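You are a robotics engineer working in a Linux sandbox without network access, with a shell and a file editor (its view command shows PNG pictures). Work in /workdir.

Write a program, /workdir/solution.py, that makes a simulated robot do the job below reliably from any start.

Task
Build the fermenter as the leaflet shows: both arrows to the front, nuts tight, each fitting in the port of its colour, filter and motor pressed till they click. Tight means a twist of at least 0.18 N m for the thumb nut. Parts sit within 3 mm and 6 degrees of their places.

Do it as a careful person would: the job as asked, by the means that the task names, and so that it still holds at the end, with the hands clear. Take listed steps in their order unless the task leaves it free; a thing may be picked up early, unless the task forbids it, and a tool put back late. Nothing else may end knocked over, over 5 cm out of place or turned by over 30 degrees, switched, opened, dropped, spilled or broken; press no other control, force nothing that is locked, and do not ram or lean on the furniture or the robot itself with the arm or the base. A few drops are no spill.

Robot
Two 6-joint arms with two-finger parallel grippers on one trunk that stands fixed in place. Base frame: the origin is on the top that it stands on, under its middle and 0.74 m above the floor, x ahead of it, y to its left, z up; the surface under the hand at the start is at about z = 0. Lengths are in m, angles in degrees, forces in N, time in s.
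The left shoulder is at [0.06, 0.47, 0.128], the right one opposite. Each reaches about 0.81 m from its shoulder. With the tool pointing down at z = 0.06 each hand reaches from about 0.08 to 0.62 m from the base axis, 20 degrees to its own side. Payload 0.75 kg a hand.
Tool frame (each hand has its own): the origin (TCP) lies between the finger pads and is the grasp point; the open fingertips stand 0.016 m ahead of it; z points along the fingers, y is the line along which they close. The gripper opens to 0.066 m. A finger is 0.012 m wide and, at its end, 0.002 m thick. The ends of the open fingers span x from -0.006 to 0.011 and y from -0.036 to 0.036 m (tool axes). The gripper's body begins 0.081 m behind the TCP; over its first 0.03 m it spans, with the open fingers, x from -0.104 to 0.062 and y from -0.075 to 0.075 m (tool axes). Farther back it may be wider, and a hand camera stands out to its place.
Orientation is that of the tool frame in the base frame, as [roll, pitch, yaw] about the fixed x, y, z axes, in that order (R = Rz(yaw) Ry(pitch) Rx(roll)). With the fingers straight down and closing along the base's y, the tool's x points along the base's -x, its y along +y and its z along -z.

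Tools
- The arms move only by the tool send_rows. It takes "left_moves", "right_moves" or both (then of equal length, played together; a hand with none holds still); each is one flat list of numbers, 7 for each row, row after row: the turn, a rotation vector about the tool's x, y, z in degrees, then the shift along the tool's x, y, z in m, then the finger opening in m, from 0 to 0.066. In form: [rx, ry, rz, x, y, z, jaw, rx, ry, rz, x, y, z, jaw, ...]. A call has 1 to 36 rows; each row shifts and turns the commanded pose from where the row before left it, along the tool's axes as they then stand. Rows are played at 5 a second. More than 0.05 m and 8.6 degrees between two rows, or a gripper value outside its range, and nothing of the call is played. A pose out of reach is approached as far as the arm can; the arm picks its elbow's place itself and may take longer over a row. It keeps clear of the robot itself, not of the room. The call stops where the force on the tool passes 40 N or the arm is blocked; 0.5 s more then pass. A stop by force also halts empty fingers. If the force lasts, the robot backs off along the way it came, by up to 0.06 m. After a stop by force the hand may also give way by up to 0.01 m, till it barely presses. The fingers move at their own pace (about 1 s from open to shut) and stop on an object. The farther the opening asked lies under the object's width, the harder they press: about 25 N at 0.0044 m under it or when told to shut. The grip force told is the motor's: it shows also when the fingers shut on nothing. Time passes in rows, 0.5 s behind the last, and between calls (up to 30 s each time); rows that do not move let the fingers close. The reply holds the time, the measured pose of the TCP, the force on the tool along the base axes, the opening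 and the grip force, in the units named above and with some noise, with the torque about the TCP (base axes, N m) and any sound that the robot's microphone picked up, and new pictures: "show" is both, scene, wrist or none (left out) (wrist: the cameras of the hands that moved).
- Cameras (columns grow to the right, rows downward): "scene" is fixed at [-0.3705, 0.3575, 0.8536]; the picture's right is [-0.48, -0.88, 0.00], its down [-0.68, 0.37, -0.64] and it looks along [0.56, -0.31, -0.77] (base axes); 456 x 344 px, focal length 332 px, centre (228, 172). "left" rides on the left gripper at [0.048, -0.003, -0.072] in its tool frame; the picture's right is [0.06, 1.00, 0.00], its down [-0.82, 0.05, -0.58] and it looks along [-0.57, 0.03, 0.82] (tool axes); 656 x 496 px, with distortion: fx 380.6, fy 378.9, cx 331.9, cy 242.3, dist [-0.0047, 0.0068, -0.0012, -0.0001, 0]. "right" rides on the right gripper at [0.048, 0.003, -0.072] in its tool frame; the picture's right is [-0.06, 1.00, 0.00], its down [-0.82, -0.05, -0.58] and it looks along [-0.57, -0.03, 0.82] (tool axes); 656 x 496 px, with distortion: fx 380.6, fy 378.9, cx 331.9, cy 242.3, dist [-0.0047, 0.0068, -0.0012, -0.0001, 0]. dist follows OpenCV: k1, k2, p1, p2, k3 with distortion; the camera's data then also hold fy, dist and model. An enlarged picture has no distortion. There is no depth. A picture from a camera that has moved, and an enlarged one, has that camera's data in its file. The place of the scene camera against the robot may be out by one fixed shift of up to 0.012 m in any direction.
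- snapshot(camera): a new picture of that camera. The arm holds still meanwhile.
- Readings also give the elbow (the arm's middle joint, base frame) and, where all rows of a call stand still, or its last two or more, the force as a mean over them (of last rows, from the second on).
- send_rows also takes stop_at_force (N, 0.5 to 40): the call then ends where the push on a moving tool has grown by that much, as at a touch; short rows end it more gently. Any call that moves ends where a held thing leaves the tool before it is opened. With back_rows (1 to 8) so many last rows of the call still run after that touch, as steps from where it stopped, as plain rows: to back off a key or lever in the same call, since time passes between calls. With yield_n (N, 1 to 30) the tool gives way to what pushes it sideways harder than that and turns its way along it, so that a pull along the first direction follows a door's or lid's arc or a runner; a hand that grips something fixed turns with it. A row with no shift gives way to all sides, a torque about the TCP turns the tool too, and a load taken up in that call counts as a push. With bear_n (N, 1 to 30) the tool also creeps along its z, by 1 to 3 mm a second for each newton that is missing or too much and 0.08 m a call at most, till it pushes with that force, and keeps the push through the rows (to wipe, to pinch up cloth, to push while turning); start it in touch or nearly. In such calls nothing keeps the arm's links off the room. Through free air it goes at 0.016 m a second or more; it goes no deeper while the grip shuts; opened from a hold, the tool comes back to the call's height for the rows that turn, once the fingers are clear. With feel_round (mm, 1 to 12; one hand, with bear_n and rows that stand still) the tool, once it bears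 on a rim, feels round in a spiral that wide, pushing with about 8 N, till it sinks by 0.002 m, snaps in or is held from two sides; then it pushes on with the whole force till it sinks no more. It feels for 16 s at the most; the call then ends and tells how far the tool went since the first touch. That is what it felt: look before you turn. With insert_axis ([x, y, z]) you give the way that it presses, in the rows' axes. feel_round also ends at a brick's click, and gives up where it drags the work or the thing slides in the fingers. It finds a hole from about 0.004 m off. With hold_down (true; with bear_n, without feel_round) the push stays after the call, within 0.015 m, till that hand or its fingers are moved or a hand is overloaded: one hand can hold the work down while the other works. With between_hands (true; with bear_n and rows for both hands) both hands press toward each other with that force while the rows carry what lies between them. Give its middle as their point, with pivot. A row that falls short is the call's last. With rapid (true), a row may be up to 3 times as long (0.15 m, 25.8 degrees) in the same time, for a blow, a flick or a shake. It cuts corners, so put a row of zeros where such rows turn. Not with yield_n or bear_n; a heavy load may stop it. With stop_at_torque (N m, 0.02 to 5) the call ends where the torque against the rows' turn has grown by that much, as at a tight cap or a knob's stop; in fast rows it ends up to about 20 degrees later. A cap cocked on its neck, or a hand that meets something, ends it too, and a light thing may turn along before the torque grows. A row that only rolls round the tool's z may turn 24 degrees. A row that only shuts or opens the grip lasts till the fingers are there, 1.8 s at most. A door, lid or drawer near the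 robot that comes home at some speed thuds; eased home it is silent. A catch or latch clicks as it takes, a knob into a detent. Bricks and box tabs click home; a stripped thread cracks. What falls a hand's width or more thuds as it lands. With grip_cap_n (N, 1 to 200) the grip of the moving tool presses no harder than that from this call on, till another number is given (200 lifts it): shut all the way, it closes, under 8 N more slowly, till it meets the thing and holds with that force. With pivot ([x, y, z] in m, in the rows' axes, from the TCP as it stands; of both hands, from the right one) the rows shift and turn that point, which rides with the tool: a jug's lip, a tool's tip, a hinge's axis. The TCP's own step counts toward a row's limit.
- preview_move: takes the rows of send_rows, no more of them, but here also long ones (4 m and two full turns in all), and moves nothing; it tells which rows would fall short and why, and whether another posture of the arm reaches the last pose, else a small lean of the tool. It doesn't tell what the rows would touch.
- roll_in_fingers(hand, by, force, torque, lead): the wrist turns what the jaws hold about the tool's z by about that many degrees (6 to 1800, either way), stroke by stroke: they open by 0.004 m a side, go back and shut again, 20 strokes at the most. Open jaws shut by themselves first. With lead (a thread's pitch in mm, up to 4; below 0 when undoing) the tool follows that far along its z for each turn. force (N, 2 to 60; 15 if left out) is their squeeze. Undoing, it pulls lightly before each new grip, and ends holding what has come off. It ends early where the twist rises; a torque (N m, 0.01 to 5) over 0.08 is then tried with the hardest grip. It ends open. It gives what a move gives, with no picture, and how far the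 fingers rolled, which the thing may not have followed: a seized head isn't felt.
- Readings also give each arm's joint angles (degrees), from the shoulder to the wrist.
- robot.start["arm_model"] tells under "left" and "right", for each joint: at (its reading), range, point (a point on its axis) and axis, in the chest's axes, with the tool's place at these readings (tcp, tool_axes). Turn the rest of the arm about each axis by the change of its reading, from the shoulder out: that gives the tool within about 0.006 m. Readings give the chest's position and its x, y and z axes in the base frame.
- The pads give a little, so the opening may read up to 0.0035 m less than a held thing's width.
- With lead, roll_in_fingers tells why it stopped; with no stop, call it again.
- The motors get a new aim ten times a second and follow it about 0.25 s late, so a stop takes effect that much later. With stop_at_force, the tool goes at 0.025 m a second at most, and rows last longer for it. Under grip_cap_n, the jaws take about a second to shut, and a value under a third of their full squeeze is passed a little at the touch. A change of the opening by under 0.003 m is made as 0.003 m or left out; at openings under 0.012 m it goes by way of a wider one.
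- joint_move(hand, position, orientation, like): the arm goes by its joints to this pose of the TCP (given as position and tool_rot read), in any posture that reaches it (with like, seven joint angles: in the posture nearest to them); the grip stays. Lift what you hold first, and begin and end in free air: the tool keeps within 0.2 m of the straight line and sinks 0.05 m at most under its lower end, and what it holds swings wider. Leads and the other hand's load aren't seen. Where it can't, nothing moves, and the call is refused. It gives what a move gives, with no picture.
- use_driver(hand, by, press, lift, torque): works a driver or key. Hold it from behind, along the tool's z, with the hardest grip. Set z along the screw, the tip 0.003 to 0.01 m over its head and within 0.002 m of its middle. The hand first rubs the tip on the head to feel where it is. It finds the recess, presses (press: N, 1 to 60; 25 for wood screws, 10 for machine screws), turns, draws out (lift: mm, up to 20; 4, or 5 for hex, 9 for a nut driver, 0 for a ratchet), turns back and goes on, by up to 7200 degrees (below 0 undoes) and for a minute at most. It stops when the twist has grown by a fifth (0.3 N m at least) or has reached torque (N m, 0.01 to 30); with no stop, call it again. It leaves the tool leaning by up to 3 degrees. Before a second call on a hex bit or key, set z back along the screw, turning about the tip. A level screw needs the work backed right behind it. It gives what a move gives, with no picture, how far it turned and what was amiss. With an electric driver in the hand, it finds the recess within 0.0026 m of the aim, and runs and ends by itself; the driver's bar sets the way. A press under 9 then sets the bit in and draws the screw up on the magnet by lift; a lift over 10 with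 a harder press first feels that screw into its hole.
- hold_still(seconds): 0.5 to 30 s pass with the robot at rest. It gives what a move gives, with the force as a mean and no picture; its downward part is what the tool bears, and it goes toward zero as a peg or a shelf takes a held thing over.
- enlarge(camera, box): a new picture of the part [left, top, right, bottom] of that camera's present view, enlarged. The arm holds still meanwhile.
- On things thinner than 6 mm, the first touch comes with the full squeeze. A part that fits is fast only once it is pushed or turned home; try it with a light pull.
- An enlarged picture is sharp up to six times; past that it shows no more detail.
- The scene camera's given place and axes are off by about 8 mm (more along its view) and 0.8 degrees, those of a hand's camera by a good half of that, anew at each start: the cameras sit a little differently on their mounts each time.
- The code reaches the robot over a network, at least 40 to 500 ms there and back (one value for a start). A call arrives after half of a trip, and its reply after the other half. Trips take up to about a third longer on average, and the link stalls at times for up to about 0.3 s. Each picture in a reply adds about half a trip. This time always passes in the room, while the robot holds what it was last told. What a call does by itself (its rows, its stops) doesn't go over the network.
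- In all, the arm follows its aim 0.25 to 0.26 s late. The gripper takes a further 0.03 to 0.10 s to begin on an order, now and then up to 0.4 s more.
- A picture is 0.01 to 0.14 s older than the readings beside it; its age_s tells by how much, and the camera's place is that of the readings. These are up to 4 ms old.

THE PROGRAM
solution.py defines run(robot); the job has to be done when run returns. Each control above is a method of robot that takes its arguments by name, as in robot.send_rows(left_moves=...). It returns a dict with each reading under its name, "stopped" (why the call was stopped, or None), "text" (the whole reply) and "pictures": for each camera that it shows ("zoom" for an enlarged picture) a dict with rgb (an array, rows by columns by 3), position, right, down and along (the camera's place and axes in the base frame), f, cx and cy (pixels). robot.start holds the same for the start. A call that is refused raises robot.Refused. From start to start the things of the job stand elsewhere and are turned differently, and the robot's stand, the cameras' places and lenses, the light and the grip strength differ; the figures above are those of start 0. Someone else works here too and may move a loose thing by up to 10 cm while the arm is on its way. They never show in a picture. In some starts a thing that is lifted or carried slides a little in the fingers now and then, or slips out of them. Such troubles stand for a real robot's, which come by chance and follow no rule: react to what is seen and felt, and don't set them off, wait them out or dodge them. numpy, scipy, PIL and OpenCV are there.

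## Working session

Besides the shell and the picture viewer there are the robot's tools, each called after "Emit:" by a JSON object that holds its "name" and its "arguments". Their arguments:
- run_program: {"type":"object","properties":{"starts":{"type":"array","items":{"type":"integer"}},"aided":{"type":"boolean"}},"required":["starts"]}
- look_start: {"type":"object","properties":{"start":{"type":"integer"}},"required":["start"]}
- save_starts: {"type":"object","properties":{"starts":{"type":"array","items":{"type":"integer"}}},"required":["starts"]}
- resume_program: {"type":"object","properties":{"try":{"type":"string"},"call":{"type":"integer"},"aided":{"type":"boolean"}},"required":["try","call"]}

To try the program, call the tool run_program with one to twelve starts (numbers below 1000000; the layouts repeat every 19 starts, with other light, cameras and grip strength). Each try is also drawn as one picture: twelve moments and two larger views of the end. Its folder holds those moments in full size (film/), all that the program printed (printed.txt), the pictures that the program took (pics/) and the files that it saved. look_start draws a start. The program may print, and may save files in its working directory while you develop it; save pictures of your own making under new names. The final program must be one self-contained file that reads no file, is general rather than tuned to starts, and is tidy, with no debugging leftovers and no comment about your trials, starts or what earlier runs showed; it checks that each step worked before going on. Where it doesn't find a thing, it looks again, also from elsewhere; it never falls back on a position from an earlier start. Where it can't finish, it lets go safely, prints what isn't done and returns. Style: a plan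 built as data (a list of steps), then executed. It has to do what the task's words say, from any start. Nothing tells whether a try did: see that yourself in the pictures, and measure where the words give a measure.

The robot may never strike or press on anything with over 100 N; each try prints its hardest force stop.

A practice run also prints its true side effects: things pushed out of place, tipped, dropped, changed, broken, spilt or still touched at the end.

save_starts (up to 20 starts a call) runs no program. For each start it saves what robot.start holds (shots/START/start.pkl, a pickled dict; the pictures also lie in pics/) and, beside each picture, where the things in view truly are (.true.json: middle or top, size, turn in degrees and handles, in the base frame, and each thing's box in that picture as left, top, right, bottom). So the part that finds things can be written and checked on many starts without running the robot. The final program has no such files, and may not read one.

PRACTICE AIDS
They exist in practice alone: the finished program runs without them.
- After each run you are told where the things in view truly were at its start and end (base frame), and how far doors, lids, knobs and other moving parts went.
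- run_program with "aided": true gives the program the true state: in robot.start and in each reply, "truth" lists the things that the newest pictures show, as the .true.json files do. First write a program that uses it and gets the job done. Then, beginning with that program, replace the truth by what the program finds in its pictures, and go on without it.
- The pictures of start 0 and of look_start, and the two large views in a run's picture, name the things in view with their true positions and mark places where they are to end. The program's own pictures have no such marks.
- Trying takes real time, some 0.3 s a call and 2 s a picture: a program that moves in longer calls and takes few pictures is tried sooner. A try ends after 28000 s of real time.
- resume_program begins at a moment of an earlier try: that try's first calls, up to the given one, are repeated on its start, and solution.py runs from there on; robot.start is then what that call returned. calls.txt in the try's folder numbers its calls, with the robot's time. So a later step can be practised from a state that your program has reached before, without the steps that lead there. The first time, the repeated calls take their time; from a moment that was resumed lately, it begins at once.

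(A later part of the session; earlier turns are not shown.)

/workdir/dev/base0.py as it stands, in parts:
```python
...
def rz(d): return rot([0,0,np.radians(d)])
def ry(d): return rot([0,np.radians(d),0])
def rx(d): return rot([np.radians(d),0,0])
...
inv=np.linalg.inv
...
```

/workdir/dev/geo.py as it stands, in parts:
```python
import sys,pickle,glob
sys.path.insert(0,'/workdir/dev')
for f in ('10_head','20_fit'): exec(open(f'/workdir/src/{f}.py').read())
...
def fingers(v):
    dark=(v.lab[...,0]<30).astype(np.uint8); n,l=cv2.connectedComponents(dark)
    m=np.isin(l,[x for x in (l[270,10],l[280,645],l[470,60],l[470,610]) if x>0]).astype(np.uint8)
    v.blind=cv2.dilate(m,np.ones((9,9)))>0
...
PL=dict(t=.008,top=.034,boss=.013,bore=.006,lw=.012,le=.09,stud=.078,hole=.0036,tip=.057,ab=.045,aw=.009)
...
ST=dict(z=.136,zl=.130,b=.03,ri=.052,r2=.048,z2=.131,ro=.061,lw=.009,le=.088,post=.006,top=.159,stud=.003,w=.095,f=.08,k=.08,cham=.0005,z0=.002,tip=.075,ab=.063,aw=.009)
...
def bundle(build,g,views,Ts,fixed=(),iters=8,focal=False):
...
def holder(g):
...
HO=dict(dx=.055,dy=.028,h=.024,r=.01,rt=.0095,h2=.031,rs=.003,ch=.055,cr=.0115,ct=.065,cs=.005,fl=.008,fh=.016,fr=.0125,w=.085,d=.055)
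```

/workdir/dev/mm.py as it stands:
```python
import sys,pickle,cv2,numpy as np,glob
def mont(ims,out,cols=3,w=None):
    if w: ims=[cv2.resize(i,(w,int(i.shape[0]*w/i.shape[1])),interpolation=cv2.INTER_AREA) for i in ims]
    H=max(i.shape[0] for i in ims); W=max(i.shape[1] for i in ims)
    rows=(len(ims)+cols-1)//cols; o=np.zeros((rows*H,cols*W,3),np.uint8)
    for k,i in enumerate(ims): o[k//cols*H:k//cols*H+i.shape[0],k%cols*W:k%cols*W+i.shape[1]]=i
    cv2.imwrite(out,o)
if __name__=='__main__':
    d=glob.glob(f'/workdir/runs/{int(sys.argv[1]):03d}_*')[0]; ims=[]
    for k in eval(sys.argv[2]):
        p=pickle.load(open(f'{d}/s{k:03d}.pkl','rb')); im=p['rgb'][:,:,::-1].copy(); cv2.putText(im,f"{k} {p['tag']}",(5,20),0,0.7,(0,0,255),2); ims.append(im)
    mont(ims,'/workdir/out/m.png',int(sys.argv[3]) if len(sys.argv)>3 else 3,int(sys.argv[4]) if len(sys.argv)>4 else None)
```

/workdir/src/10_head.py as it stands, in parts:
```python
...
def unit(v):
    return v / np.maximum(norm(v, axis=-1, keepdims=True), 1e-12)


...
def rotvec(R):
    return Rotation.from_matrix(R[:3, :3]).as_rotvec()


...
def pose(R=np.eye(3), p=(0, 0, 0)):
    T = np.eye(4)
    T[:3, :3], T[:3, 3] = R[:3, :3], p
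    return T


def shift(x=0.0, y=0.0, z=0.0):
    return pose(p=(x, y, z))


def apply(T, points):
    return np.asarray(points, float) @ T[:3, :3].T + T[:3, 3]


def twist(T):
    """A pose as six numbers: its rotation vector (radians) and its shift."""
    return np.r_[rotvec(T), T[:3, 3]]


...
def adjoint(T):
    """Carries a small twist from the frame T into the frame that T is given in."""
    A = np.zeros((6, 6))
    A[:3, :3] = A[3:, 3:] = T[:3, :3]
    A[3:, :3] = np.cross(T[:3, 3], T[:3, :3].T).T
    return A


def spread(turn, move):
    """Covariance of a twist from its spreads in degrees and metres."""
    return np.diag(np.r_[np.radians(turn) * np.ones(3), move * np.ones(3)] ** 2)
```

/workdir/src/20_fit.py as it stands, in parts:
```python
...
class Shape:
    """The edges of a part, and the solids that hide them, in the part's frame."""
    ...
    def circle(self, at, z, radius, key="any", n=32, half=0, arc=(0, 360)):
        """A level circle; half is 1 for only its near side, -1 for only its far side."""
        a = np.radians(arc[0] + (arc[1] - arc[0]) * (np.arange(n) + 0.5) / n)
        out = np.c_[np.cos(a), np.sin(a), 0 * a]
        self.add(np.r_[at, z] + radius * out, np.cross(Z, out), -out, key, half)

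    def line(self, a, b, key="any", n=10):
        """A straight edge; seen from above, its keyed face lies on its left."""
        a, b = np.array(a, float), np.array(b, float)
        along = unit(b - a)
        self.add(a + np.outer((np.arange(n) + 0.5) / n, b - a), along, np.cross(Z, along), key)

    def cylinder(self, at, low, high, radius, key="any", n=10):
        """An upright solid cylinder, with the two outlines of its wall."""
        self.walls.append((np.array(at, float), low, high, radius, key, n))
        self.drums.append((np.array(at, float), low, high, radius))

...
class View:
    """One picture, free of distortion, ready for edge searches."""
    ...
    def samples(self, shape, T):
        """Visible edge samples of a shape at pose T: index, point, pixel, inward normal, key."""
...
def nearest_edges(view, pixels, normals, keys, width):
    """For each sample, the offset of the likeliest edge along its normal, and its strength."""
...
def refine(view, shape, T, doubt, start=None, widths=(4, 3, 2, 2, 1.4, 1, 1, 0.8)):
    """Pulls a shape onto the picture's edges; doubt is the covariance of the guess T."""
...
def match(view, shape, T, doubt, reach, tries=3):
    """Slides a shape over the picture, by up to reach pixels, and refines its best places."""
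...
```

View /workdir/out/m.png

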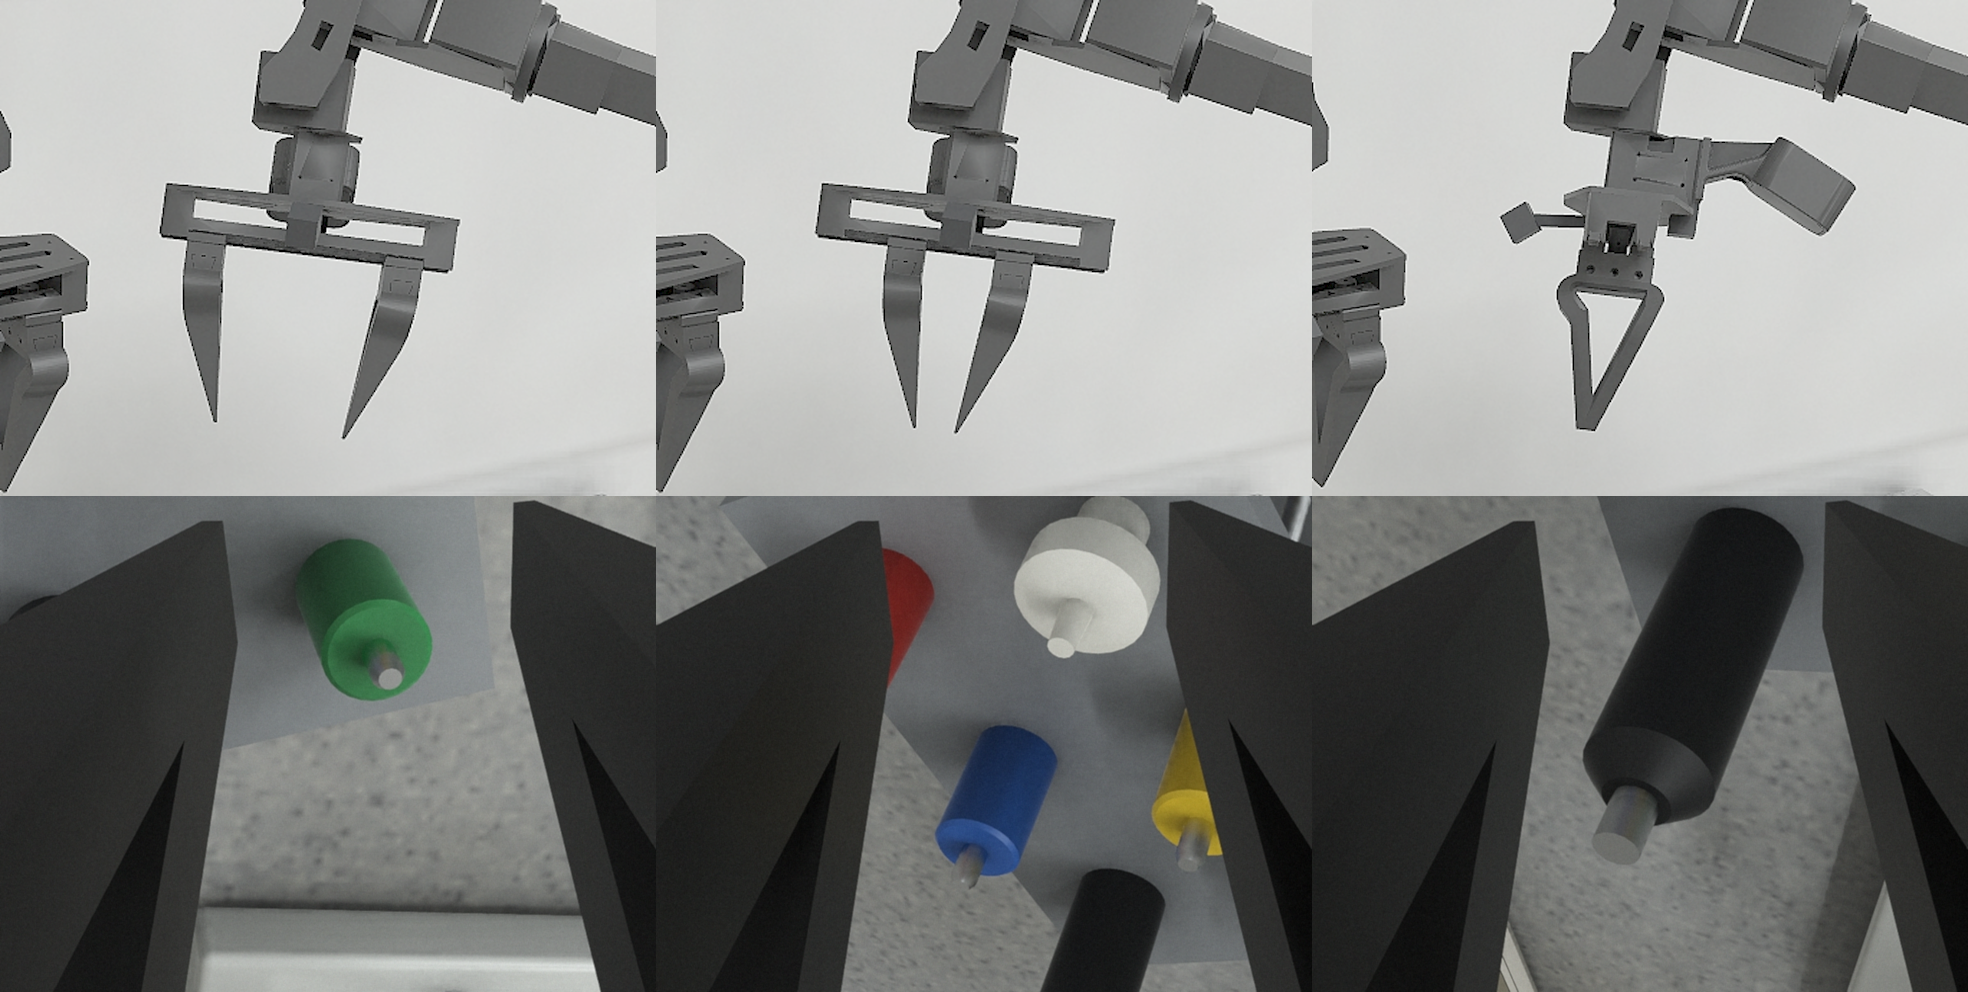

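```bash
cd /workdir && cat > src/30_parts.py <<'E'

# ----------------------------------------------------------------- the parts
# Each part has its axis along z. The stand's and the plate's arrows point along
# -y. A fitting has its origin where its collar rests on the plate or holder.

AXIS = (0.0, 0.0)
RIM, STUD_TOP, STUD_OUT, VESSEL_FLOOR = 0.1372, 0.159, 0.078, 0.034
PLATE_TOP, BOSS_TOP, PORT_OUT = 0.008, 0.034, 0.034
SHAFT_TOP, NUT_TOP, MOTOR_TOP, CAP_TOP, HOLDER_TOP = 0.146, 0.0172, 0.080, 0.030, 0.1135
PORTS = {colour: rz(angle)[:2, 0] * PORT_OUT
         for colour, angle in dict(yellow=18, dark=90, green=162, red=234, blue=306).items()}
SLOTS = {name: np.array([0.055 * i, 0.028 * j]) for name, (i, j) in dict(
    green=(-1, -1), yellow=(0, -1), filter=(1, -1), condenser=(-1, 1), blue=(0, 1), red=(1, 1)).items()}
RODS = dict(yellow=(0.090, 0.003), blue=(0.095, 0.0055), red=(0.095, 0.0055), green=(0.100, 0.0027),
            condenser=(0.030, 0.0068), filter=(0.010, 0.003))  # length and radius


def add_arrow(shape, tip, z):
    corners = [(0, -tip, z), (0.009, 0.012 - tip, z), (-0.009, 0.012 - tip, z)]
    for k in range(3):
        shape.line(corners[k - 1], corners[k], "dark", 6)


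def add_flange(shape, top, lug_end, lug_side):
    """The round flange with two lugs that the stand and the plate share."""
    for side in (0, 180):
        shape.circle(AXIS, top, 0.06, n=36, arc=(side + 13, side + 167))
        shape.circle(AXIS, top - 0.008, 0.06, n=30, arc=(side + 13, side + 167), half=1)
        lug = np.array([[0.061, -lug_side, top], [lug_end, -lug_side, top],
                        [lug_end, lug_side, top], [0.061, lug_side, top]]) @ rz(side).T
        for a, b in zip(lug, lug[1:]):
            shape.line(a, b, n=8)
        shape.blocks.append((lug.min(0) - 0.008 * Z, lug.max(0)))


def stand_shape(covered=False):
    shape, base = Shape(), 0.030
    corners = np.array([[-0.095, -0.08, 0], [0.095, -0.08, 0], [0.095, 0.08, 0], [-0.095, 0.08, 0]])
    for a, b in zip(corners, np.roll(corners, -1, 0)):
        points, along = a + np.outer(np.linspace(0.06, 0.94, 24), b - a), unit(b - a)
        inward = np.cross(Z, along)
        shape.add(points + 0.001 * inward + base * Z, along, inward, "bright", -1)
        shape.add(points + 0.0012 * inward + 0.0012 * Z, along, inward, "any", 1)
    add_arrow(shape, 0.074, base)
    shape.drums.append((np.zeros(2), base, RIM - 0.016, 0.052))
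    for x in (-STUD_OUT, STUD_OUT):
        shape.cylinder((x, 0), base, RIM - 0.008, 0.006, n=14)
        shape.circle((x, 0), base, 0.006, n=10, half=1)
    if not covered:
        add_flange(shape, RIM, 0.086, 0.008)
        shape.circle(AXIS, RIM, 0.051, n=48, half=-1)
        shape.circle(AXIS, RIM - 0.003, 0.048, n=64)
        shape.rings += [(RIM, 0.051, 0.06), (RIM - 0.003, 0.048, 0.06), (RIM - 0.008, 0.048, 0.06)]
        for x in (-STUD_OUT, STUD_OUT):
            shape.cylinder((x, 0), RIM, STUD_TOP - 0.002, 0.003, n=5)
    return shape


def plate_shape():
    shape = Shape()
    for colour, bore in dict(yellow=0.0034, dark=0.0073, green=0.0032, red=0.0061, blue=0.0061).items():
        shape.circle(PORTS[colour], PLATE_TOP, 0.0133, colour, 40)
        shape.circle(PORTS[colour], PLATE_TOP, bore, n=14)
    add_flange(shape, PLATE_TOP, 0.090, 0.012)
    add_arrow(shape, 0.057, PLATE_TOP)
    shape.drums.append((np.zeros(2), 0, PLATE_TOP, 0.06))
    shape.cylinder(AXIS, PLATE_TOP, BOSS_TOP - 0.001, 0.013, n=6)
    shape.circle(AXIS, PLATE_TOP, 0.013, n=20, half=1)
    for x in (-STUD_OUT, STUD_OUT):
        shape.circle((x, 0), PLATE_TOP, 0.0036, n=10)
    return shape


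def shaft_shape():
    shape = Shape()
    shape.circle(AXIS, 0.004, 0.047, n=72)
    shape.circle(AXIS, 0.004, 0.040, n=60)
    shape.cylinder(AXIS, 0.075, SHAFT_TOP - 0.005, 0.005, n=18)
    shape.circle(AXIS, SHAFT_TOP, 0.0025, n=10, half=-1)
    shape.drums.append((np.zeros(2), 0.02, 0.065, 0.019))
    return shape


def nut_shape():
    shape = Shape()
    shape.cylinder(AXIS, 0.006, NUT_TOP, 0.0135, "brass", 4)
    shape.circle(AXIS, NUT_TOP, 0.0135, "brass", 48, half=-1)
    shape.circle(AXIS, NUT_TOP, 0.0135, n=30, half=1)
    shape.circle(AXIS, 0.006, 0.0135, "brass", 48, half=1)
    shape.circle(AXIS, NUT_TOP, 0.0031, "dark", 14)
    return shape


def motor_shape():
    shape = Shape()
    shape.cylinder(AXIS, 0.024, MOTOR_TOP - 0.003, 0.018, "teal", 28)
    shape.cylinder(AXIS, 0, 0.024, 0.018, n=10)
    shape.circle(AXIS, 0.024, 0.018, n=48, half=1)
    shape.circle(AXIS, 0, 0.018, n=48)
    shape.circle(AXIS, MOTOR_TOP - 0.001, 0.016, n=32)
    return shape


def fitting_shape(name, shape=None, at=AXIS, z=0.0):
    """A fitting; given a shape, only its head is added to that shape."""
    if shape is None:
        shape = Shape()
        length, radius = RODS[name]
        shape.cylinder(AXIS, 0.003 - length, 0, radius, n=int(length / 0.003))
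        shape.circle(AXIS, -length, radius * 0.5, n=12, half=1)
    if name == "condenser":
        shape.cylinder(at, z, z + 0.058, 0.0113, "dark", 20)
        shape.circle(at, z, 0.0113, "dark", 36, half=1)
        shape.circle(at, z + 0.058, 0.0113, "dark", 20, half=-1)
        shape.drums.append((np.array(at), z, z + 0.070, 0.005))
    elif name == "filter":
        shape.cylinder(at, z, z + 0.014, 0.0068, n=5)
        shape.circle(at, z, 0.0068, n=20, half=1)
        shape.cylinder(at, z + 0.015, z + 0.024, 0.0125, n=4)
        shape.circle(at, z + 0.015, 0.0125, n=32, half=1)
        shape.circle(at, z + 0.024, 0.0125, "bright", 44)
        shape.drums.append((np.array(at), z, z + 0.036, 0.003))
    else:
        shape.cylinder(at, z, z + CAP_TOP - 0.001, 0.0099, name, 12)
        shape.circle(at, z, 0.0099, name, 32, half=1)
        shape.circle(at, z + CAP_TOP - 0.001, 0.0099, name, 32, half=-1)
        shape.drums.append((np.array(at), z, z + 0.039, 0.0035))
    return shape


def holder_shape(stocked):
    shape = Shape()
    corners = np.array([[-1, -1, 0], [1, -1, 0], [1, 1, 0], [-1, 1, 0]]) * (0.085, 0.055, 0) + HOLDER_TOP * Z
    for k in range(4):
        shape.line(corners[k - 1], corners[k], n=28)
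    for name, at in SLOTS.items():
        if name in stocked:
            fitting_shape(name, shape, at, HOLDER_TOP)
    return shape

E
cat > dev/lib.py <<'E'
import sys,pickle,glob,os,time
sys.path.insert(0,'/workdir/dev')
for f in sorted(glob.glob('/workdir/src/*.py')): exec(compile(open(f).read(),f,'exec'))
from mm import mont
np.set_printoptions(linewidth=200,suppress=True)
def load(d,k): return pickle.load(open(f'/workdir/runs/{d}/s{k:03d}.pkl','rb'))
def darkfingers(v):
    dark=(v.lab[...,0]<30).astype(np.uint8); n,l=cv2.connectedComponents(dark)
    m=np.isin(l,[x for x in (l[270,10],l[280,645],l[470,60],l[470,610]) if x>0]).astype(np.uint8)
    v.blind=cv2.dilate(m,np.ones((9,9)))>0
def draw(v,shape,T,im=None,sc=1):
    im=cv2.resize(v.rgb[:,:,::-1],None,fx=sc,fy=sc,interpolation=cv2.INTER_CUBIC) if im is None else im
    _,p,px,n,k=v.samples(shape,T)
    if len(p)==0: return im
    off,st=nearest_edges(v,px,n,k,1)
    for q,o,s in zip(px,off,st): cv2.circle(im,tuple(np.rint(((q+.5)*sc-.5)*16).astype(int)),16,(0,255,0) if abs(o)<.9 and s>.2 else (0,0,255),-1,cv2.LINE_AA,4)
    return im
def crop(v,shape,T,size=480,text=None):
    _,p,px,n,k=v.samples(shape,T)
    if len(p)<2: px=np.array([[0,0],v.size])
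    lo=px.min(0)-20; hi=px.max(0)+20; c=(lo+hi)/2; h=(hi-lo).max()/2; sc=size/2/h
    im=draw(v,shape,T,sc=sc); im=cv2.getRectSubPix(im,(size,size),tuple((c*sc).tolist()))
    if text: cv2.putText(im,text,(4,16),0,0.55,(255,0,255),2)
    return im
def truth(p,name):
    for t in p['truth']:
        if t['name']==name: return t
E
cat > dev/c1.py <<'E'
exec(open('/workdir/dev/lib.py').read())
SH=dict(holder=(holder_shape(SLOTS),'probe holder'),stand=(stand_shape(),'fermenter stand'),plate=(plate_shape(),'head plate'))
obs=[]
for d in ('004_start14','005_start5','005_start7','005_start3'):
    P=[load(d,k) for k in range(len(glob.glob(f'/workdir/runs/{d}/s*.pkl')))]
    tr={t['name']:t for p in P for t in p['truth'] or []}
    for k,p in enumerate(P):
        if p['tag'] not in SH: continue
        sh,nm=SH[p['tag']]; t=tr[nm]; W=pose(rz(t['yaw']),t['centre'][:2]+[0])
        v=View(p); darkfingers(v); f=match(v,sh,inv(v.told)@W,spread(5,.03),60,6); f=refine(v,sh,f.T,spread(5,.03))
        C=W@inv(f.T); h=p['cam']
        obs.append(dict(run=d,k=k,h=h,tag=p['tag'],W=W,T=f.T,H=f.weight,share=f.share,hits=f.hits,told=v.told,state=p['state']))
        if k%4==0 and d[:3]=='005': print(d,k,h,p['tag'],f.hits,round(f.share,2),'mm',((C-v.told)[:3,3]*1000).round(1),'deg',np.degrees(rotvec(C[:3,:3]@v.told[:3,:3].T)).round(2))
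pickle.dump(obs,open('/workdir/out/obs.pkl','wb'))
print(np.sort([o['share'] for o in obs]).round(2))
E
time python3 dev/c1.py
```

```text
005_start5 8 right holder 154 0.84 mm [-11.    7.9  10.2] deg [ 2.75 -1.13 -0.13]
005_start5 12 right holder 140 0.79 mm [-6.4  5.   6.6] deg [ 2.22 -3.2  -0.79]
005_start5 20 right stand 78 0.44 mm [-0.2 39.9  7.5] deg [-5.78  1.41  1.24]
005_start5 24 right stand 140 0.8 mm [5.3 0.7 0.6] deg [ 5.1   0.48 -0.39]
005_start5 28 left stand 236 0.76 mm [-5.  -4.9 -3. ] deg [-2.87 -1.79 -0.56]
005_start5 32 left stand 252 0.87 mm [-6.5 -9.8 -6.3] deg [-2.49 -2.56 -1.02]
005_start5 36 left plate 422 0.95 mm [-18.6 -10.8  -1.1] deg [-2.73 -0.51 -3.23]
005_start5 40 left plate 441 0.96 mm [-13.4  -2.9  -5.8] deg [-1.4   2.57 -2.41]
005_start7 4 right holder 362 0.86 mm [-1.8  4.   8.1] deg [ 1.43 -0.45 -2.58]
005_start7 8 right holder 401 0.88 mm [-0.6  1.8  8.6] deg [ 2.32  1.52 -1.95]
005_start7 12 right stand 298 0.83 mm [-4.5  3.5 -4.5] deg [ 2.03  1.73 -1.86]
005_start7 16 right stand 314 0.92 mm [-2.9 -0.  -7.1] deg [ 2.26  1.41 -1.61]
005_start7 20 left stand 331 0.95 mm [ 1.  -8.9  2.3] deg [ 0.29 -2.8   0.51]
005_start7 24 left stand 316 0.92 mm [ -4.3 -10.3   2. ] deg [ 0.31 -2.53  0.71]
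005_start7 28 left plate 424 0.95 mm [-7.5 -7.6  0.1] deg [ 0.05 -2.35 -0.56]
005_start7 32 left plate 435 0.95 mm [ 6.  -4.5  1.7] deg [ 1.57 -2.91 -0.9 ]
005_start3 4 right holder 389 0.9 mm [0.3 5.1 9.5] deg [0.34 1.26 2.09]
005_start3 8 right holder 331 0.83 mm [  8.3 -10.8   9.5] deg [-1.23  2.48  1.66]
005_start3 12 right stand 276 0.77 mm [11.2 -6.8  4.5] deg [-2.11  1.43  0.73]
005_start3 16 right stand 258 0.78 mm [-2.4 -6.3  2.4] deg [-1.55  1.06  1.61]
005_start3 20 left stand 312 0.91 mm [ 3.3  2.8 -5.7] deg [ 0.44 -1.62  3.7 ]
005_start3 24 left stand 293 0.86 mm [ 3.6 -3.5 -9. ] deg [ 1.86 -0.53  3.06]
005_start3 28 left plate 433 0.95 mm [ 5.  -6.3 -8.2] deg [ 1.49 -2.02  2.14]
005_start3 32 left plate 435 0.95 mm [ 7.6 -3.9 -6.3] deg [ 1.11 -2.06  2.45]
[0.32 0.38 0.39 0.44 0.52 0.6  0.63 0.71 0.72 0.73 0.73 0.74 0.75 0.76 0.76 0.76 0.77 0.78 0.78 0.79 0.79 0.79 0.79 0.8  0.8  0.8  0.8  0.81 0.81 0.82 0.83 0.83 0.83 0.83 0.83 0.83 0.83 0.83 0.84
 0.84 0.84 0.84 0.84 0.84 0.84 0.84 0.84 0.85 0.85 0.85 0.85 0.85 0.86 0.86 0.86 0.86 0.87 0.87 0.87 0.87 0.88 0.88 0.88 0.88 0.88 0.88 0.89 0.89 0.89 0.89 0.89 0.89 0.9  0.9  0.9  0.91 0.91 0.91
 0.92 0.92 0.92 0.92 0.92 0.92 0.93 0.93 0.93 0.94 0.94 0.94 0.94 0.94 0.95 0.95 0.95 0.95 0.95 0.95 0.95 0.95 0.95 0.95 0.95 0.95 0.95 0.96 0.96 0.96 0.96 0.96 0.96 0.96 0.96 0.96 0.97 0.97 0.98
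 0.98 0.99 0.99]
real	0m29.740s
user	0m29.655s
sys	0m1.687s
```

```bash
cd /workdir && cat > dev/c2.py <<'E'
exec(open('/workdir/dev/lib.py').read())
from scipy.optimize import minimize
obs=[o for o in pickle.load(open('/workdir/out/obs.pkl','rb')) if o['share']>0.7 and o['hits']>150]
L1,L2,L3,BEND=0.30594,0.3,0.1997,78.69
def chain(S,q):
    R0=rz(q[0]); R1=R0@ry(q[1]-BEND); R2=R0@ry(q[1]+q[2]-90); E=S+R1[:,0]*L1; W=E+R2[:,0]*L2
    R3=R2@rx(q[3]); R4=R3@ry(q[4]); R=R4@rx(q[5])@ry(90); T=pose(R,W+R[:,2]*L3)
    return T,[(S,Z),(S,R0[:,1]),(E,R0[:,1]),(W,R2[:,0]),(W,R3[:,1]),(W,R4[:,0])],(R1[:,0],R2[:,0],R4[:,0])
for o in obs:
    h=o['h']; q=np.delete(o['state'][h+'_joint angles'],2)*((-1,1,1,-1,1,-1) if h=='left' else 1); S=np.array([.06,.47 if h=='left' else -.47,.128])
    T,ax,links=chain(S,q); E,W=ax[2][0],ax[3][0]; o['q']=q
    ms=[(1,0.8,(S+E)/2),(2,0.7,(E+W)/2),(5,0.8,apply(T,(-.01,0,-.11)))]
    tau=np.array([sum(a@np.cross(c-p,-9.81*m*Z) for jj,m,c in ms if jj>=j) for j,(p,a) in enumerate(ax)]); o['tau']=tau
    A=adjoint(inv(o['told'])); J=A@np.array([np.r_[a,np.cross(p,a)] for p,a in ax]).T; o['J']=J
    o['y']=twist(inv(o['told'])@o['W']@inv(o['T']))
    B=adjoint(o['T']); o['R']=B@inv(o['H'])@B.T
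    lm=np.zeros((6,9)); i=['holder','stand','plate'].index(o['tag']); lm[:,3*i:3*i+3]=B[:,2:5]*(np.radians(.3) if i!=1 else 0,.0003,.0003); o['lm']=lm
    d=np.radians(1)
    o['F']=dict(**{f'off{j}':J[:,j:j+1]*d for j in range(5)},gain=J*d*np.radians(q-(0,0,90,0,90,0)),**{f'flex{j}':J[:,j:j+1]*tau[j]*d for j in (1,2,3,4)},lash=J[:,[3,4]]*np.tanh(tau[[3,4]]/.03)*d,lash5=J[:,5:]*np.tanh(tau[5]/.003)*d,
        mrot=np.eye(6)[:,:3]*d,mpos=np.eye(6)[:,3:]*.001,bpos=A[:,3:]*.001,brot=(A@adjoint(shift(*S)))[:,:2]*d,link=A[:,3:]@np.array(links[:2]).T*.001)
names=list(obs[0]['F']); groups={}
for o in obs: groups.setdefault((o['run'],o['h']),[]).append(o)
from scipy.linalg import block_diag
def build(x,g):
    s=np.exp(x); n=len(names)
    F=np.vstack([np.hstack([o['F'][k]*s[i] for i,k in enumerate(names)]+[o['lm']]) for o in g])
    R=block_diag(*[o['R']*s[n+6]**2+(o['J']*np.radians(s[n:n+6])**2)@o['J'].T for o in g]); y=np.concatenate([o['y'] for o in g]); return F,R,y
def nll(x):
    t=0
    for g in groups.values():
        F,R,y=build(x,g); C=F@F.T+R; t+=y@np.linalg.solve(C,y)+np.linalg.slogdet(C)[1]
    return t/2
x=minimize(nll,np.r_[np.zeros(len(names)),-2*np.ones(6),0],method='L-BFGS-B',bounds=[(-5,3)]*(len(names)+7),options=dict(maxiter=60)).x
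print({k:round(float(v),2) for k,v in zip(names+[f'n{j}' for j in range(6)]+['vis'],np.exp(x))})
sc=np.concatenate([[np.exp(x[i])]*obs[0]['F'][k].shape[1] for i,k in enumerate(names)])
for key,g in groups.items():
    F,R,y=build(x,g); th=F.T@np.linalg.solve(F@F.T+R,y); r=(y-F@th).reshape(-1,6); th=th[:len(sc)]*sc; i=0; out=''
    for k in names:
        m=obs[0]['F'][k].shape[1]
        if abs(th[i:i+m]).max()>.03: out+=f' {k} {th[i:i+m].round(2)}'
        i+=m
    print(key,len(g),'res deg',np.degrees(r[:,:3].std(0)).round(2),'mm',(1000*r[:,3:].std(0)).round(2),'\n   ',out)
E
time OMP_NUM_THREADS=1 python3 dev/c2.py
```

```text
{'off0': 0.52, 'off1': 1.28, 'off2': 1.5, 'off3': 1.63, 'off4': 1.97, 'gain': 0.03, 'flex1': 0.01, 'flex2': 0.02, 'flex3': 0.17, 'flex4': 1.2, 'lash': 0.02, 'lash5': 0.01, 'mrot': 1.02, 'mpos': 3.47, 'bpos': 4.26, 'brot': 0.37, 'link': 5.7, 'n0': 0.01, 'n1': 0.34, 'n2': 0.01, 'n3': 0.02, 'n4': 0.05, 'n5': 0.01, 'vis': 2.7}
('004_start14', 'right') 13 res deg [0.39 0.16 0.11] mm [0.76 1.79 2.76] 
     off0 [0.07] off1 [3.09] off2 [-2.83] off3 [0.46] off4 [0.67] flex4 [-2.22] mrot [-0.39 -0.15 -0.62] mpos [ 2.03 -2.55 -7.67] bpos [ 4.95 -1.21 -0.91] brot [-0.44 -0.11] link [  1.87 -17.42]
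('004_start14', 'left') 10 res deg [0.07 0.11 0.07] mm [0.51 0.26 0.14] 
     off0 [-0.26] off1 [0.5] off2 [0.37] off3 [0.67] off4 [-1.94] flex4 [0.19] mrot [ 0.01 -0.41  0.33] mpos [-3.32  1.68 -4.96] bpos [-3.68 -0.27  1.29] brot [ 0.02 -0.55] link [-0.14 -0.98]
('005_start5', 'right') 6 res deg [0.19 0.36 0.22] mm [1.53 0.73 0.6 ] 
     off0 [0.06] off1 [-0.2] off2 [-0.07] off3 [1.03] off4 [-2.97] flex4 [-0.55] mrot [-0.5   0.    0.11] mpos [-2.57 -1.53 -3.35] bpos [-6.57  0.24  6.04] brot [-0.18 -0.19] link [-0.79 -1.14]
('005_start5', 'left') 16 res deg [0.37 0.22 0.13] mm [1.03 1.75 0.63] 
     off0 [-0.41] off1 [0.15] off3 [0.58] off4 [-3.21] flex3 [-0.04] flex4 [-0.09] mrot [ 0.31 -0.69  1.29] mpos [2.35 2.27 1.73] bpos [-11.55   1.51  -2.41] brot [ 0.06 -0.03] link [1.34 2.13]
('005_start7', 'right') 15 res deg [0.39 0.33 0.22] mm [1.9  3.14 2.48] 
     off0 [-0.23] off1 [0.99] off2 [-2.08] off3 [1.32] off4 [-0.91] gain [ 0.01 -0.    0.    0.    0.   -0.04] flex4 [-1.59] mrot [-0.62 -1.22  1.68] mpos [ 0.46 -2.41  4.31] bpos [-4.03 -1.    0.87] brot [-0.64  0.39] link [ 1.82 -8.13]
('005_start7', 'left') 15 res deg [0.13 0.08 0.09] mm [0.41 0.65 0.29] 
     off0 [-0.85] off1 [0.35] off2 [-0.23] off3 [2.44] off4 [-0.67] flex3 [0.04] mrot [ 0.57  0.34 -0.26] mpos [ 5.25 -1.6  -3.17] bpos [-1.85 -2.49 -0.44] brot [ 0.07 -0.08] link [-0.06 -1.03]
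('005_start3', 'right') 16 res deg [0.56 0.54 0.35] mm [2.43 3.76 3.12] 
     off0 [-0.29] off1 [0.88] off2 [-2.12] off3 [1.52] off4 [2.36] flex3 [0.12] flex4 [-1.48] mrot [-0.14  1.   -1.24] mpos [-1.84  2.26  2.15] bpos [ 7.36 -2.37  1.67] brot [-0.52  0.33] link [ 2.05 -9.44]
('005_start3', 'left') 16 res deg [0.22 0.16 0.09] mm [0.73 0.96 0.42] 
     off0 [-0.93] off1 [0.23] off2 [-0.2] off3 [3.] off4 [0.58] flex4 [-0.2] mrot [-0.07  2.35 -2.83] mpos [-4.37 -5.1   1.49] bpos [ 2.27 -3.77 -2.78] brot [-0.14  0.08] link [ 0.03 -1.63]
real	0m6.693s
user	0m6.633s
sys	0m0.036s
```

```bash
cd /workdir && python3 - <<'E'
s=open('src/30_parts.py').read()
s=s.replace("0.146, 0.0172, 0.080, 0.030, 0.1135","0.146, 0.0172, 0.078, 0.030, 0.104")
s=s.replace("""yellow=(0.090, 0.003), blue=(0.095, 0.0055), red=(0.095, 0.0055), green=(0.100, 0.0027),
            condenser=(0.030, 0.0068), filter=(0.010, 0.003))""","""yellow=(0.080, 0.003), blue=(0.085, 0.0055), red=(0.085, 0.0055), green=(0.090, 0.0027),
            condenser=(0.020, 0.0068))""")
s=s.replace("""    if shape is None:
        shape = Shape()
        length, radius = RODS[name]
""","""    whole, shape = shape is None, shape or Shape()
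    if whole and name in RODS:
        length, radius = RODS[name]
""").replace("z + 0.058","z + 0.060").replace("z + 0.070, 0.005","z + 0.074, 0.005").replace("z + 0.036","z + 0.035").replace("z + 0.039","z + 0.040")
open('src/30_parts.py','w').write(s)
E
export OMP_NUM_THREADS=1; python3 dev/c1.py >/dev/null; python3 dev/c2.py
```

```text
{'off0': 0.52, 'off1': 0.19, 'off2': 0.32, 'off3': 1.57, 'off4': 2.06, 'gain': 0.02, 'flex1': 0.02, 'flex2': 0.04, 'flex3': 0.2, 'flex4': 0.01, 'lash': 0.01, 'lash5': 0.03, 'mrot': 1.01, 'mpos': 3.56, 'bpos': 3.85, 'brot': 0.27, 'link': 0.47, 'n0': 0.01, 'n1': 0.01, 'n2': 0.01, 'n3': 0.03, 'n4': 0.01, 'n5': 0.01, 'vis': 2.0}
('004_start14', 'right') 13 res deg [0.29 0.15 0.13] mm [0.63 1.18 0.22] 
     off0 [-0.1] off2 [-0.11] off3 [0.42] off4 [1.06] mrot [-0.28 -0.1  -0.82] mpos [ 1.85 -5.03 -3.27] bpos [ 3.5  -0.98 -1.04] brot [-0.25 -0.06] link [ 0.  -0.4]
('004_start14', 'left') 10 res deg [0.09 0.12 0.06] mm [0.54 0.33 0.13] 
     off0 [-0.26] off1 [0.15] off2 [0.42] off3 [0.65] off4 [-1.87] mrot [-0.01 -0.39  0.37] mpos [-3.37  1.92 -5.59] bpos [-3.58 -0.62  0.56] brot [ 0.16 -0.5 ] link [ 0.   -0.37]
('005_start5', 'right') 6 res deg [0.15 0.29 0.19] mm [1.35 0.59 0.49] 
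     off0 [-0.12] off2 [0.05] off3 [0.99] off4 [-3.29] flex3 [0.04] mrot [-0.58  0.25 -0.11] mpos [-3.53 -2.87 -0.8 ] bpos [-9.05 -0.52  0.3 ] brot [-0.18 -0.08] link [-0.12  0.05]
('005_start5', 'left') 16 res deg [0.38 0.19 0.12] mm [0.89 1.83 0.46] 
     off0 [-0.41] off1 [0.15] off3 [0.54] off4 [-3.37] mrot [ 0.33 -0.77  1.25] mpos [2.75 2.35 1.46] bpos [-11.27   1.07  -1.24] brot [ 0.13 -0.11] link [0.25 0.41]
('005_start7', 'right') 15 res deg [0.33 0.21 0.06] mm [0.94 1.57 0.37] 
     off0 [-0.3] off1 [-0.11] off2 [-0.43] off3 [1.17] off4 [-1.05] flex2 [-0.03] flex3 [0.2] lash5 [-0.03] mrot [-0.4  -1.22  1.44] mpos [ 0.43 -2.75  6.76] bpos [-5.65 -0.77 -0.22] brot [-0.11  0.48] link [-0.06 -0.3 ]
('005_start7', 'left') 15 res deg [0.13 0.1  0.09] mm [0.49 0.63 0.22] 
     off0 [-0.82] off1 [0.11] off2 [-0.14] off3 [2.39] off4 [-0.7] flex2 [0.03] flex3 [0.1] mrot [ 0.56  0.36 -0.21] mpos [ 5.1  -1.77 -3.02] bpos [-1.69 -2.77  0.28] brot [ 0.14 -0.1 ] link [-0.17 -0.38]
('005_start3', 'right') 16 res deg [0.49 0.46 0.24] mm [1.93 2.22 0.82] 
     off0 [-0.38] off1 [-0.19] off2 [-0.45] off3 [1.35] off4 [2.3] flex1 [-0.03] flex3 [0.24] mrot [ 0.07  1.   -1.48] mpos [-1.89  2.09  4.46] bpos [ 5.39 -2.55  0.35] brot [-0.    0.45] link [ 0.16 -0.36]
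('005_start3', 'left') 16 res deg [0.23 0.19 0.09] mm [0.9  1.05 0.48] 
     off0 [-0.92] off1 [0.07] off2 [-0.03] off3 [3.] off4 [0.6] flex3 [0.13] mrot [-0.09  2.4  -2.74] mpos [-4.66 -5.49  2.09] bpos [ 2.16 -3.73 -1.86] brot [-0.13  0.12] link [ 0.08 -0.48]
```

```bash
cd /workdir && sed -i "s/J\[:,j:j+1\]\*d for j in range(5)/J[:,j:j+1]*d for j in range(6)/" dev/c2.py && cat >> dev/c2.py <<'E'
    for o,e in zip(g,r): o['e']=adjoint(inv(o['T']@shift(z=dict(holder=.12,stand=.137,plate=.008)[o['tag']])))@e
for tag in ('holder','stand','plate'):
    e=np.array([o['e'] for o in obs if o['tag']==tag])*[57.3,57.3,57.3,1e3,1e3,1e3]; print(tag,len(e),'rms',np.sqrt((e**2).mean(0)).round(2),'med',np.median(abs(e),0).round(2),'max',abs(e).max(0).round(2))
for o in obs:
    if norm(o['e'][:3])>.01: print(o['run'],o['k'],o['tag'],round(o['share'],2),o['hits'],(o['e']*[57.3,57.3,57.3,1e3,1e3,1e3]).round(1),o['q'].round(),o['tau'].round(2))
E
export OMP_NUM_THREADS=1; python3 dev/c2.py | grep -v '^(\|^     '
cat > dev/g2.py <<'E'
exec(open('/workdir/dev/geo.py').read())
obs=[o for o in pickle.load(open('/workdir/out/obs.pkl','rb')) if o['share']>0.7 and o['hits']>150]
ST.update(z=.1372,zl=.1292,ri=.051,z2=.1342,ro=.06,lw=.008,le=.086,cham=.001,tip=.074,ab=.062,z0=.005); HO.update(h=.029,h2=.039,ch=.06,ct=.074,fl=.015,fh=.024,rt=.0099)
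for run in ('004_start14','005_start5','005_start7','005_start3'):
  for tag,build,g,fixed in (('plate',plate,PL,[k for k in PL if k[0] in 'aRi']),('stand',stand,ST,('b',)),('holder',holder,HO,('dx',))):
   for h in ('left','right'):
    G=[o for o in obs if o['run']==run and o['tag']==tag and o['h']==h]
    if len(G)<5: continue
    V=[View(pickle.load(open(f"/workdir/runs/{run}/s{o['k']:03d}.pkl",'rb'))) for o in G]
    for v in V: fingers(v)
    print(run,tag,h,end=' '); bundle(build,g,V,[o['T']@shift(z=-.009*(tag=='holder')) for o in G],fixed=fixed,focal=True)
E
python3 dev/g2.py | sed "s/'//g; s/: /=/g; s/, ayellow.*//"
```

```text
{'off0': 0.53, 'off1': 0.2, 'off2': 0.32, 'off3': 1.58, 'off4': 2.06, 'off5': 1.68, 'gain': 0.02, 'flex1': 0.02, 'flex2': 0.04, 'flex3': 0.2, 'flex4': 0.01, 'lash': 0.01, 'lash5': 0.03, 'mrot': 0.3, 'mpos': 3.42, 'bpos': 3.86, 'brot': 0.27, 'link': 0.42, 'n0': 0.01, 'n1': 0.01, 'n2': 0.01, 'n3': 0.03, 'n4': 0.01, 'n5': 0.01, 'vis': 2.01}
holder 28 rms [0.37 0.26 0.09 0.2  0.2  0.34] med [0.25 0.13 0.09 0.13 0.14 0.23] max [0.86 0.67 0.17 0.43 0.58 1.04]
stand 49 rms [0.37 0.31 0.1  0.31 0.29 0.44] med [0.12 0.21 0.06 0.14 0.13 0.11] max [1.76 1.39 0.29 1.43 1.22 1.86]
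plate 30 rms [0.18 0.14 0.05 0.15 0.21 0.34] med [0.06 0.12 0.04 0.11 0.09 0.27] max [0.51 0.28 0.11 0.34 0.72 0.7 ]
004_start14 10 holder 0.87 372 [-0.7  0.   0.1  0.3  0.   0.1] [ 33. -32. 115.  -0.  97.   1.] [ 0.    1.45  3.44  0.    0.07 -0.  ]
004_start14 11 holder 0.88 325 [-0.6  0.   0.1 -0.3 -0.2  0.2] [ 44. -22. 117.  -0.  85.  59.] [0.   2.34 3.42 0.07 0.05 0.  ]
005_start5 10 holder 0.81 162 [ 0.5 -0.7 -0.2 -0.2  0.3 -0.3] [ 22. -24. 109.  14. 100. -26.] [ 0.    2.14  3.38 -0.21  0.02  0.02]
005_start5 29 stand 0.73 242 [ 0.   1.4  0.1  1.4  0.1 -0.3] [-68.   4.  76.   3. 105.  42.] [ 0.    4.88  3.33  0.02 -0.01 -0.  ]
005_start7 10 holder 0.86 378 [ 0.2 -0.6  0.   0.2  0.2  0.5] [   7.  -22.  104.    5.   98. -102.] [ 0.    2.32  3.34 -0.13 -0.02 -0.  ]
005_start7 11 holder 0.88 380 [ 0.2 -0.6 -0.1  0.3  0.1  0.3] [  18.  -46.  121.   -1.   76. -118.] [ 0.    0.36  3.58 -0.05  0.31 -0.03]
005_start3 5 holder 0.85 323 [-0.6 -0.1  0.1 -0.1  0.1  0.4] [ 70. -23. 114.  -4.  82. 115.] [0.   2.28 3.44 0.12 0.05 0.01]
005_start3 8 holder 0.84 330 [-0.9  0.1  0.1 -0.2 -0.6  0.4] [ 72. -38. 115.  -2.  79. 130.] [0.   0.99 3.54 0.09 0.24 0.03]
005_start3 13 stand 0.71 229 [1.8 0.6 0.  0.4 1.2 1.9] [ 63.  23.  53.  -2. 114. -79.] [ 0.    6.37  3.17 -0.05 -0.11  0.01]
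005_start3 15 stand 0.89 307 [-0.6  0.4 -0.1  0.1 -0.3 -0.7] [ 70.  12.  56. -13. 114. -74.] [ 0.    5.4   3.14  0.07 -0.   -0.  ]
005_start3 16 stand 0.78 258 [ 1.1 -0.4  0.1 -0.   0.5  1.5] [  71.   30.   38.  -10.  108. -130.] [ 0.    6.86  3.13  0.05 -0.    0.  ]
005_start3 19 stand 0.88 289 [-0.8  0.2 -0.   0.1 -0.  -0.8] [ 73.   5.  82. -12.  86. -88.] [ 0.    5.06  3.48  0.07  0.1  -0.01]
004_start14 plate left rms 0.228 share 0.94 focal 0.9927
{t=0.07, top=25.96, boss=12.94, bore=5.95, lw=12.11, le=90.05, stud=77.98, hole=3.6, tip=57.06, ab=45.0, aw=9.0
004_start14 stand right rms 0.285 share 0.81 focal 1.0011
{z=137.2, zl=129.11, b=30.0, ri=50.94, r2=47.88, z2=134.11, ro=59.94, lw=8.13, le=86.26, post=5.83, top=158.24, stud=2.82, w=94.99, f=80.03, k=80.47, cham=1.12, z0=7.46, tip=73.51, ab=61.89, aw=8.84}
004_start14 holder right rms 0.263 share 0.84 focal 0.9975
{dx=55.0, dy=27.99, h=28.71, r=9.77, rt=9.91, h2=37.58, rs=2.89, ch=60.0, cr=11.23, ct=73.73, cs=4.0, fl=13.85, fh=22.75, fr=12.55, w=84.96, d=54.96}
005_start5 plate left rms 0.212 share 0.96 focal 0.9829
{t=0.13, top=26.02, boss=13.06, bore=5.87, lw=12.12, le=90.07, stud=78.05, hole=3.47, tip=56.97, ab=45.0, aw=9.0
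005_start5 stand left rms 0.272 share 0.87 focal 0.9967
{z=138.5, zl=130.63, b=30.0, ri=50.78, r2=47.84, z2=135.44, ro=59.85, lw=8.13, le=86.37, post=5.79, top=159.43, stud=2.88, w=94.58, f=79.05, k=80.11, cham=0.24, z0=6.19, tip=75.06, ab=63.08, aw=8.87}
005_start5 holder right rms 0.267 share 0.86 focal 0.992
{dx=55.0, dy=27.96, h=28.65, r=9.71, rt=9.85, h2=38.21, rs=2.84, ch=60.0, cr=11.5, ct=71.5, cs=1.63, fl=13.65, fh=22.55, fr=12.52, w=84.99, d=55.03}
005_start7 plate left rms 0.217 share 0.93 focal 0.9834
{t=0.18, top=26.09, boss=12.95, bore=5.77, lw=12.13, le=90.04, stud=77.93, hole=3.34, tip=56.77, ab=45.0, aw=9.0
005_start7 stand left rms 0.255 share 0.89 focal 1.0006
{z=138.92, zl=131.27, b=30.0, ri=50.77, r2=47.78, z2=135.94, ro=60.01, lw=8.44, le=86.27, post=5.78, top=160.16, stud=2.84, w=94.76, f=79.73, k=79.87, cham=0.21, z0=5.52, tip=73.16, ab=62.8, aw=7.83}
005_start7 stand right rms 0.283 share 0.82 focal 0.9965
{z=139.07, zl=131.25, b=30.0, ri=50.69, r2=47.75, z2=135.87, ro=59.85, lw=8.36, le=86.2, post=5.79, top=158.13, stud=2.76, w=95.15, f=79.65, k=80.49, cham=0.56, z0=8.48, tip=74.24, ab=61.46, aw=9.47}
005_start7 holder right rms 0.26 share 0.86 focal 0.9961
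{dx=55.0, dy=27.99, h=28.73, r=9.73, rt=9.86, h2=37.45, rs=2.93, ch=60.0, cr=11.15, ct=73.56, cs=3.79, fl=13.63, fh=22.64, fr=12.55, w=84.92, d=55.06}
005_start3 plate left rms 0.241 share 0.91 focal 0.9837
{t=0.24, top=26.14, boss=12.98, bore=5.69, lw=12.15, le=90.02, stud=77.96, hole=3.3, tip=56.62, ab=45.0, aw=9.0
005_start3 stand left rms 0.273 share 0.88 focal 0.9966
{z=138.05, zl=130.5, b=30.0, ri=50.77, r2=47.82, z2=135.06, ro=60.04, lw=8.53, le=86.43, post=5.78, top=159.42, stud=2.84, w=94.81, f=79.64, k=80.15, cham=0.45, z0=4.64, tip=74.24, ab=62.4, aw=8.6}
005_start3 stand right rms 0.276 share 0.83 focal 1.0
{z=138.69, zl=130.81, b=30.0, ri=50.82, r2=47.8, z2=135.6, ro=59.97, lw=8.29, le=86.52, post=5.8, top=159.9, stud=2.83, w=94.66, f=78.46, k=79.94, cham=0.31, z0=5.31, tip=74.12, ab=61.74, aw=9.55}
005_start3 holder right rms 0.252 share 0.88 focal 0.9931
{dx=55.0, dy=28.0, h=28.9, r=9.71, rt=9.86, h2=37.5, rs=2.91, ch=60.0, cr=11.17, ct=73.64, cs=3.9, fl=13.64, fh=22.68, fr=12.52, w=85.02, d=55.15}
```

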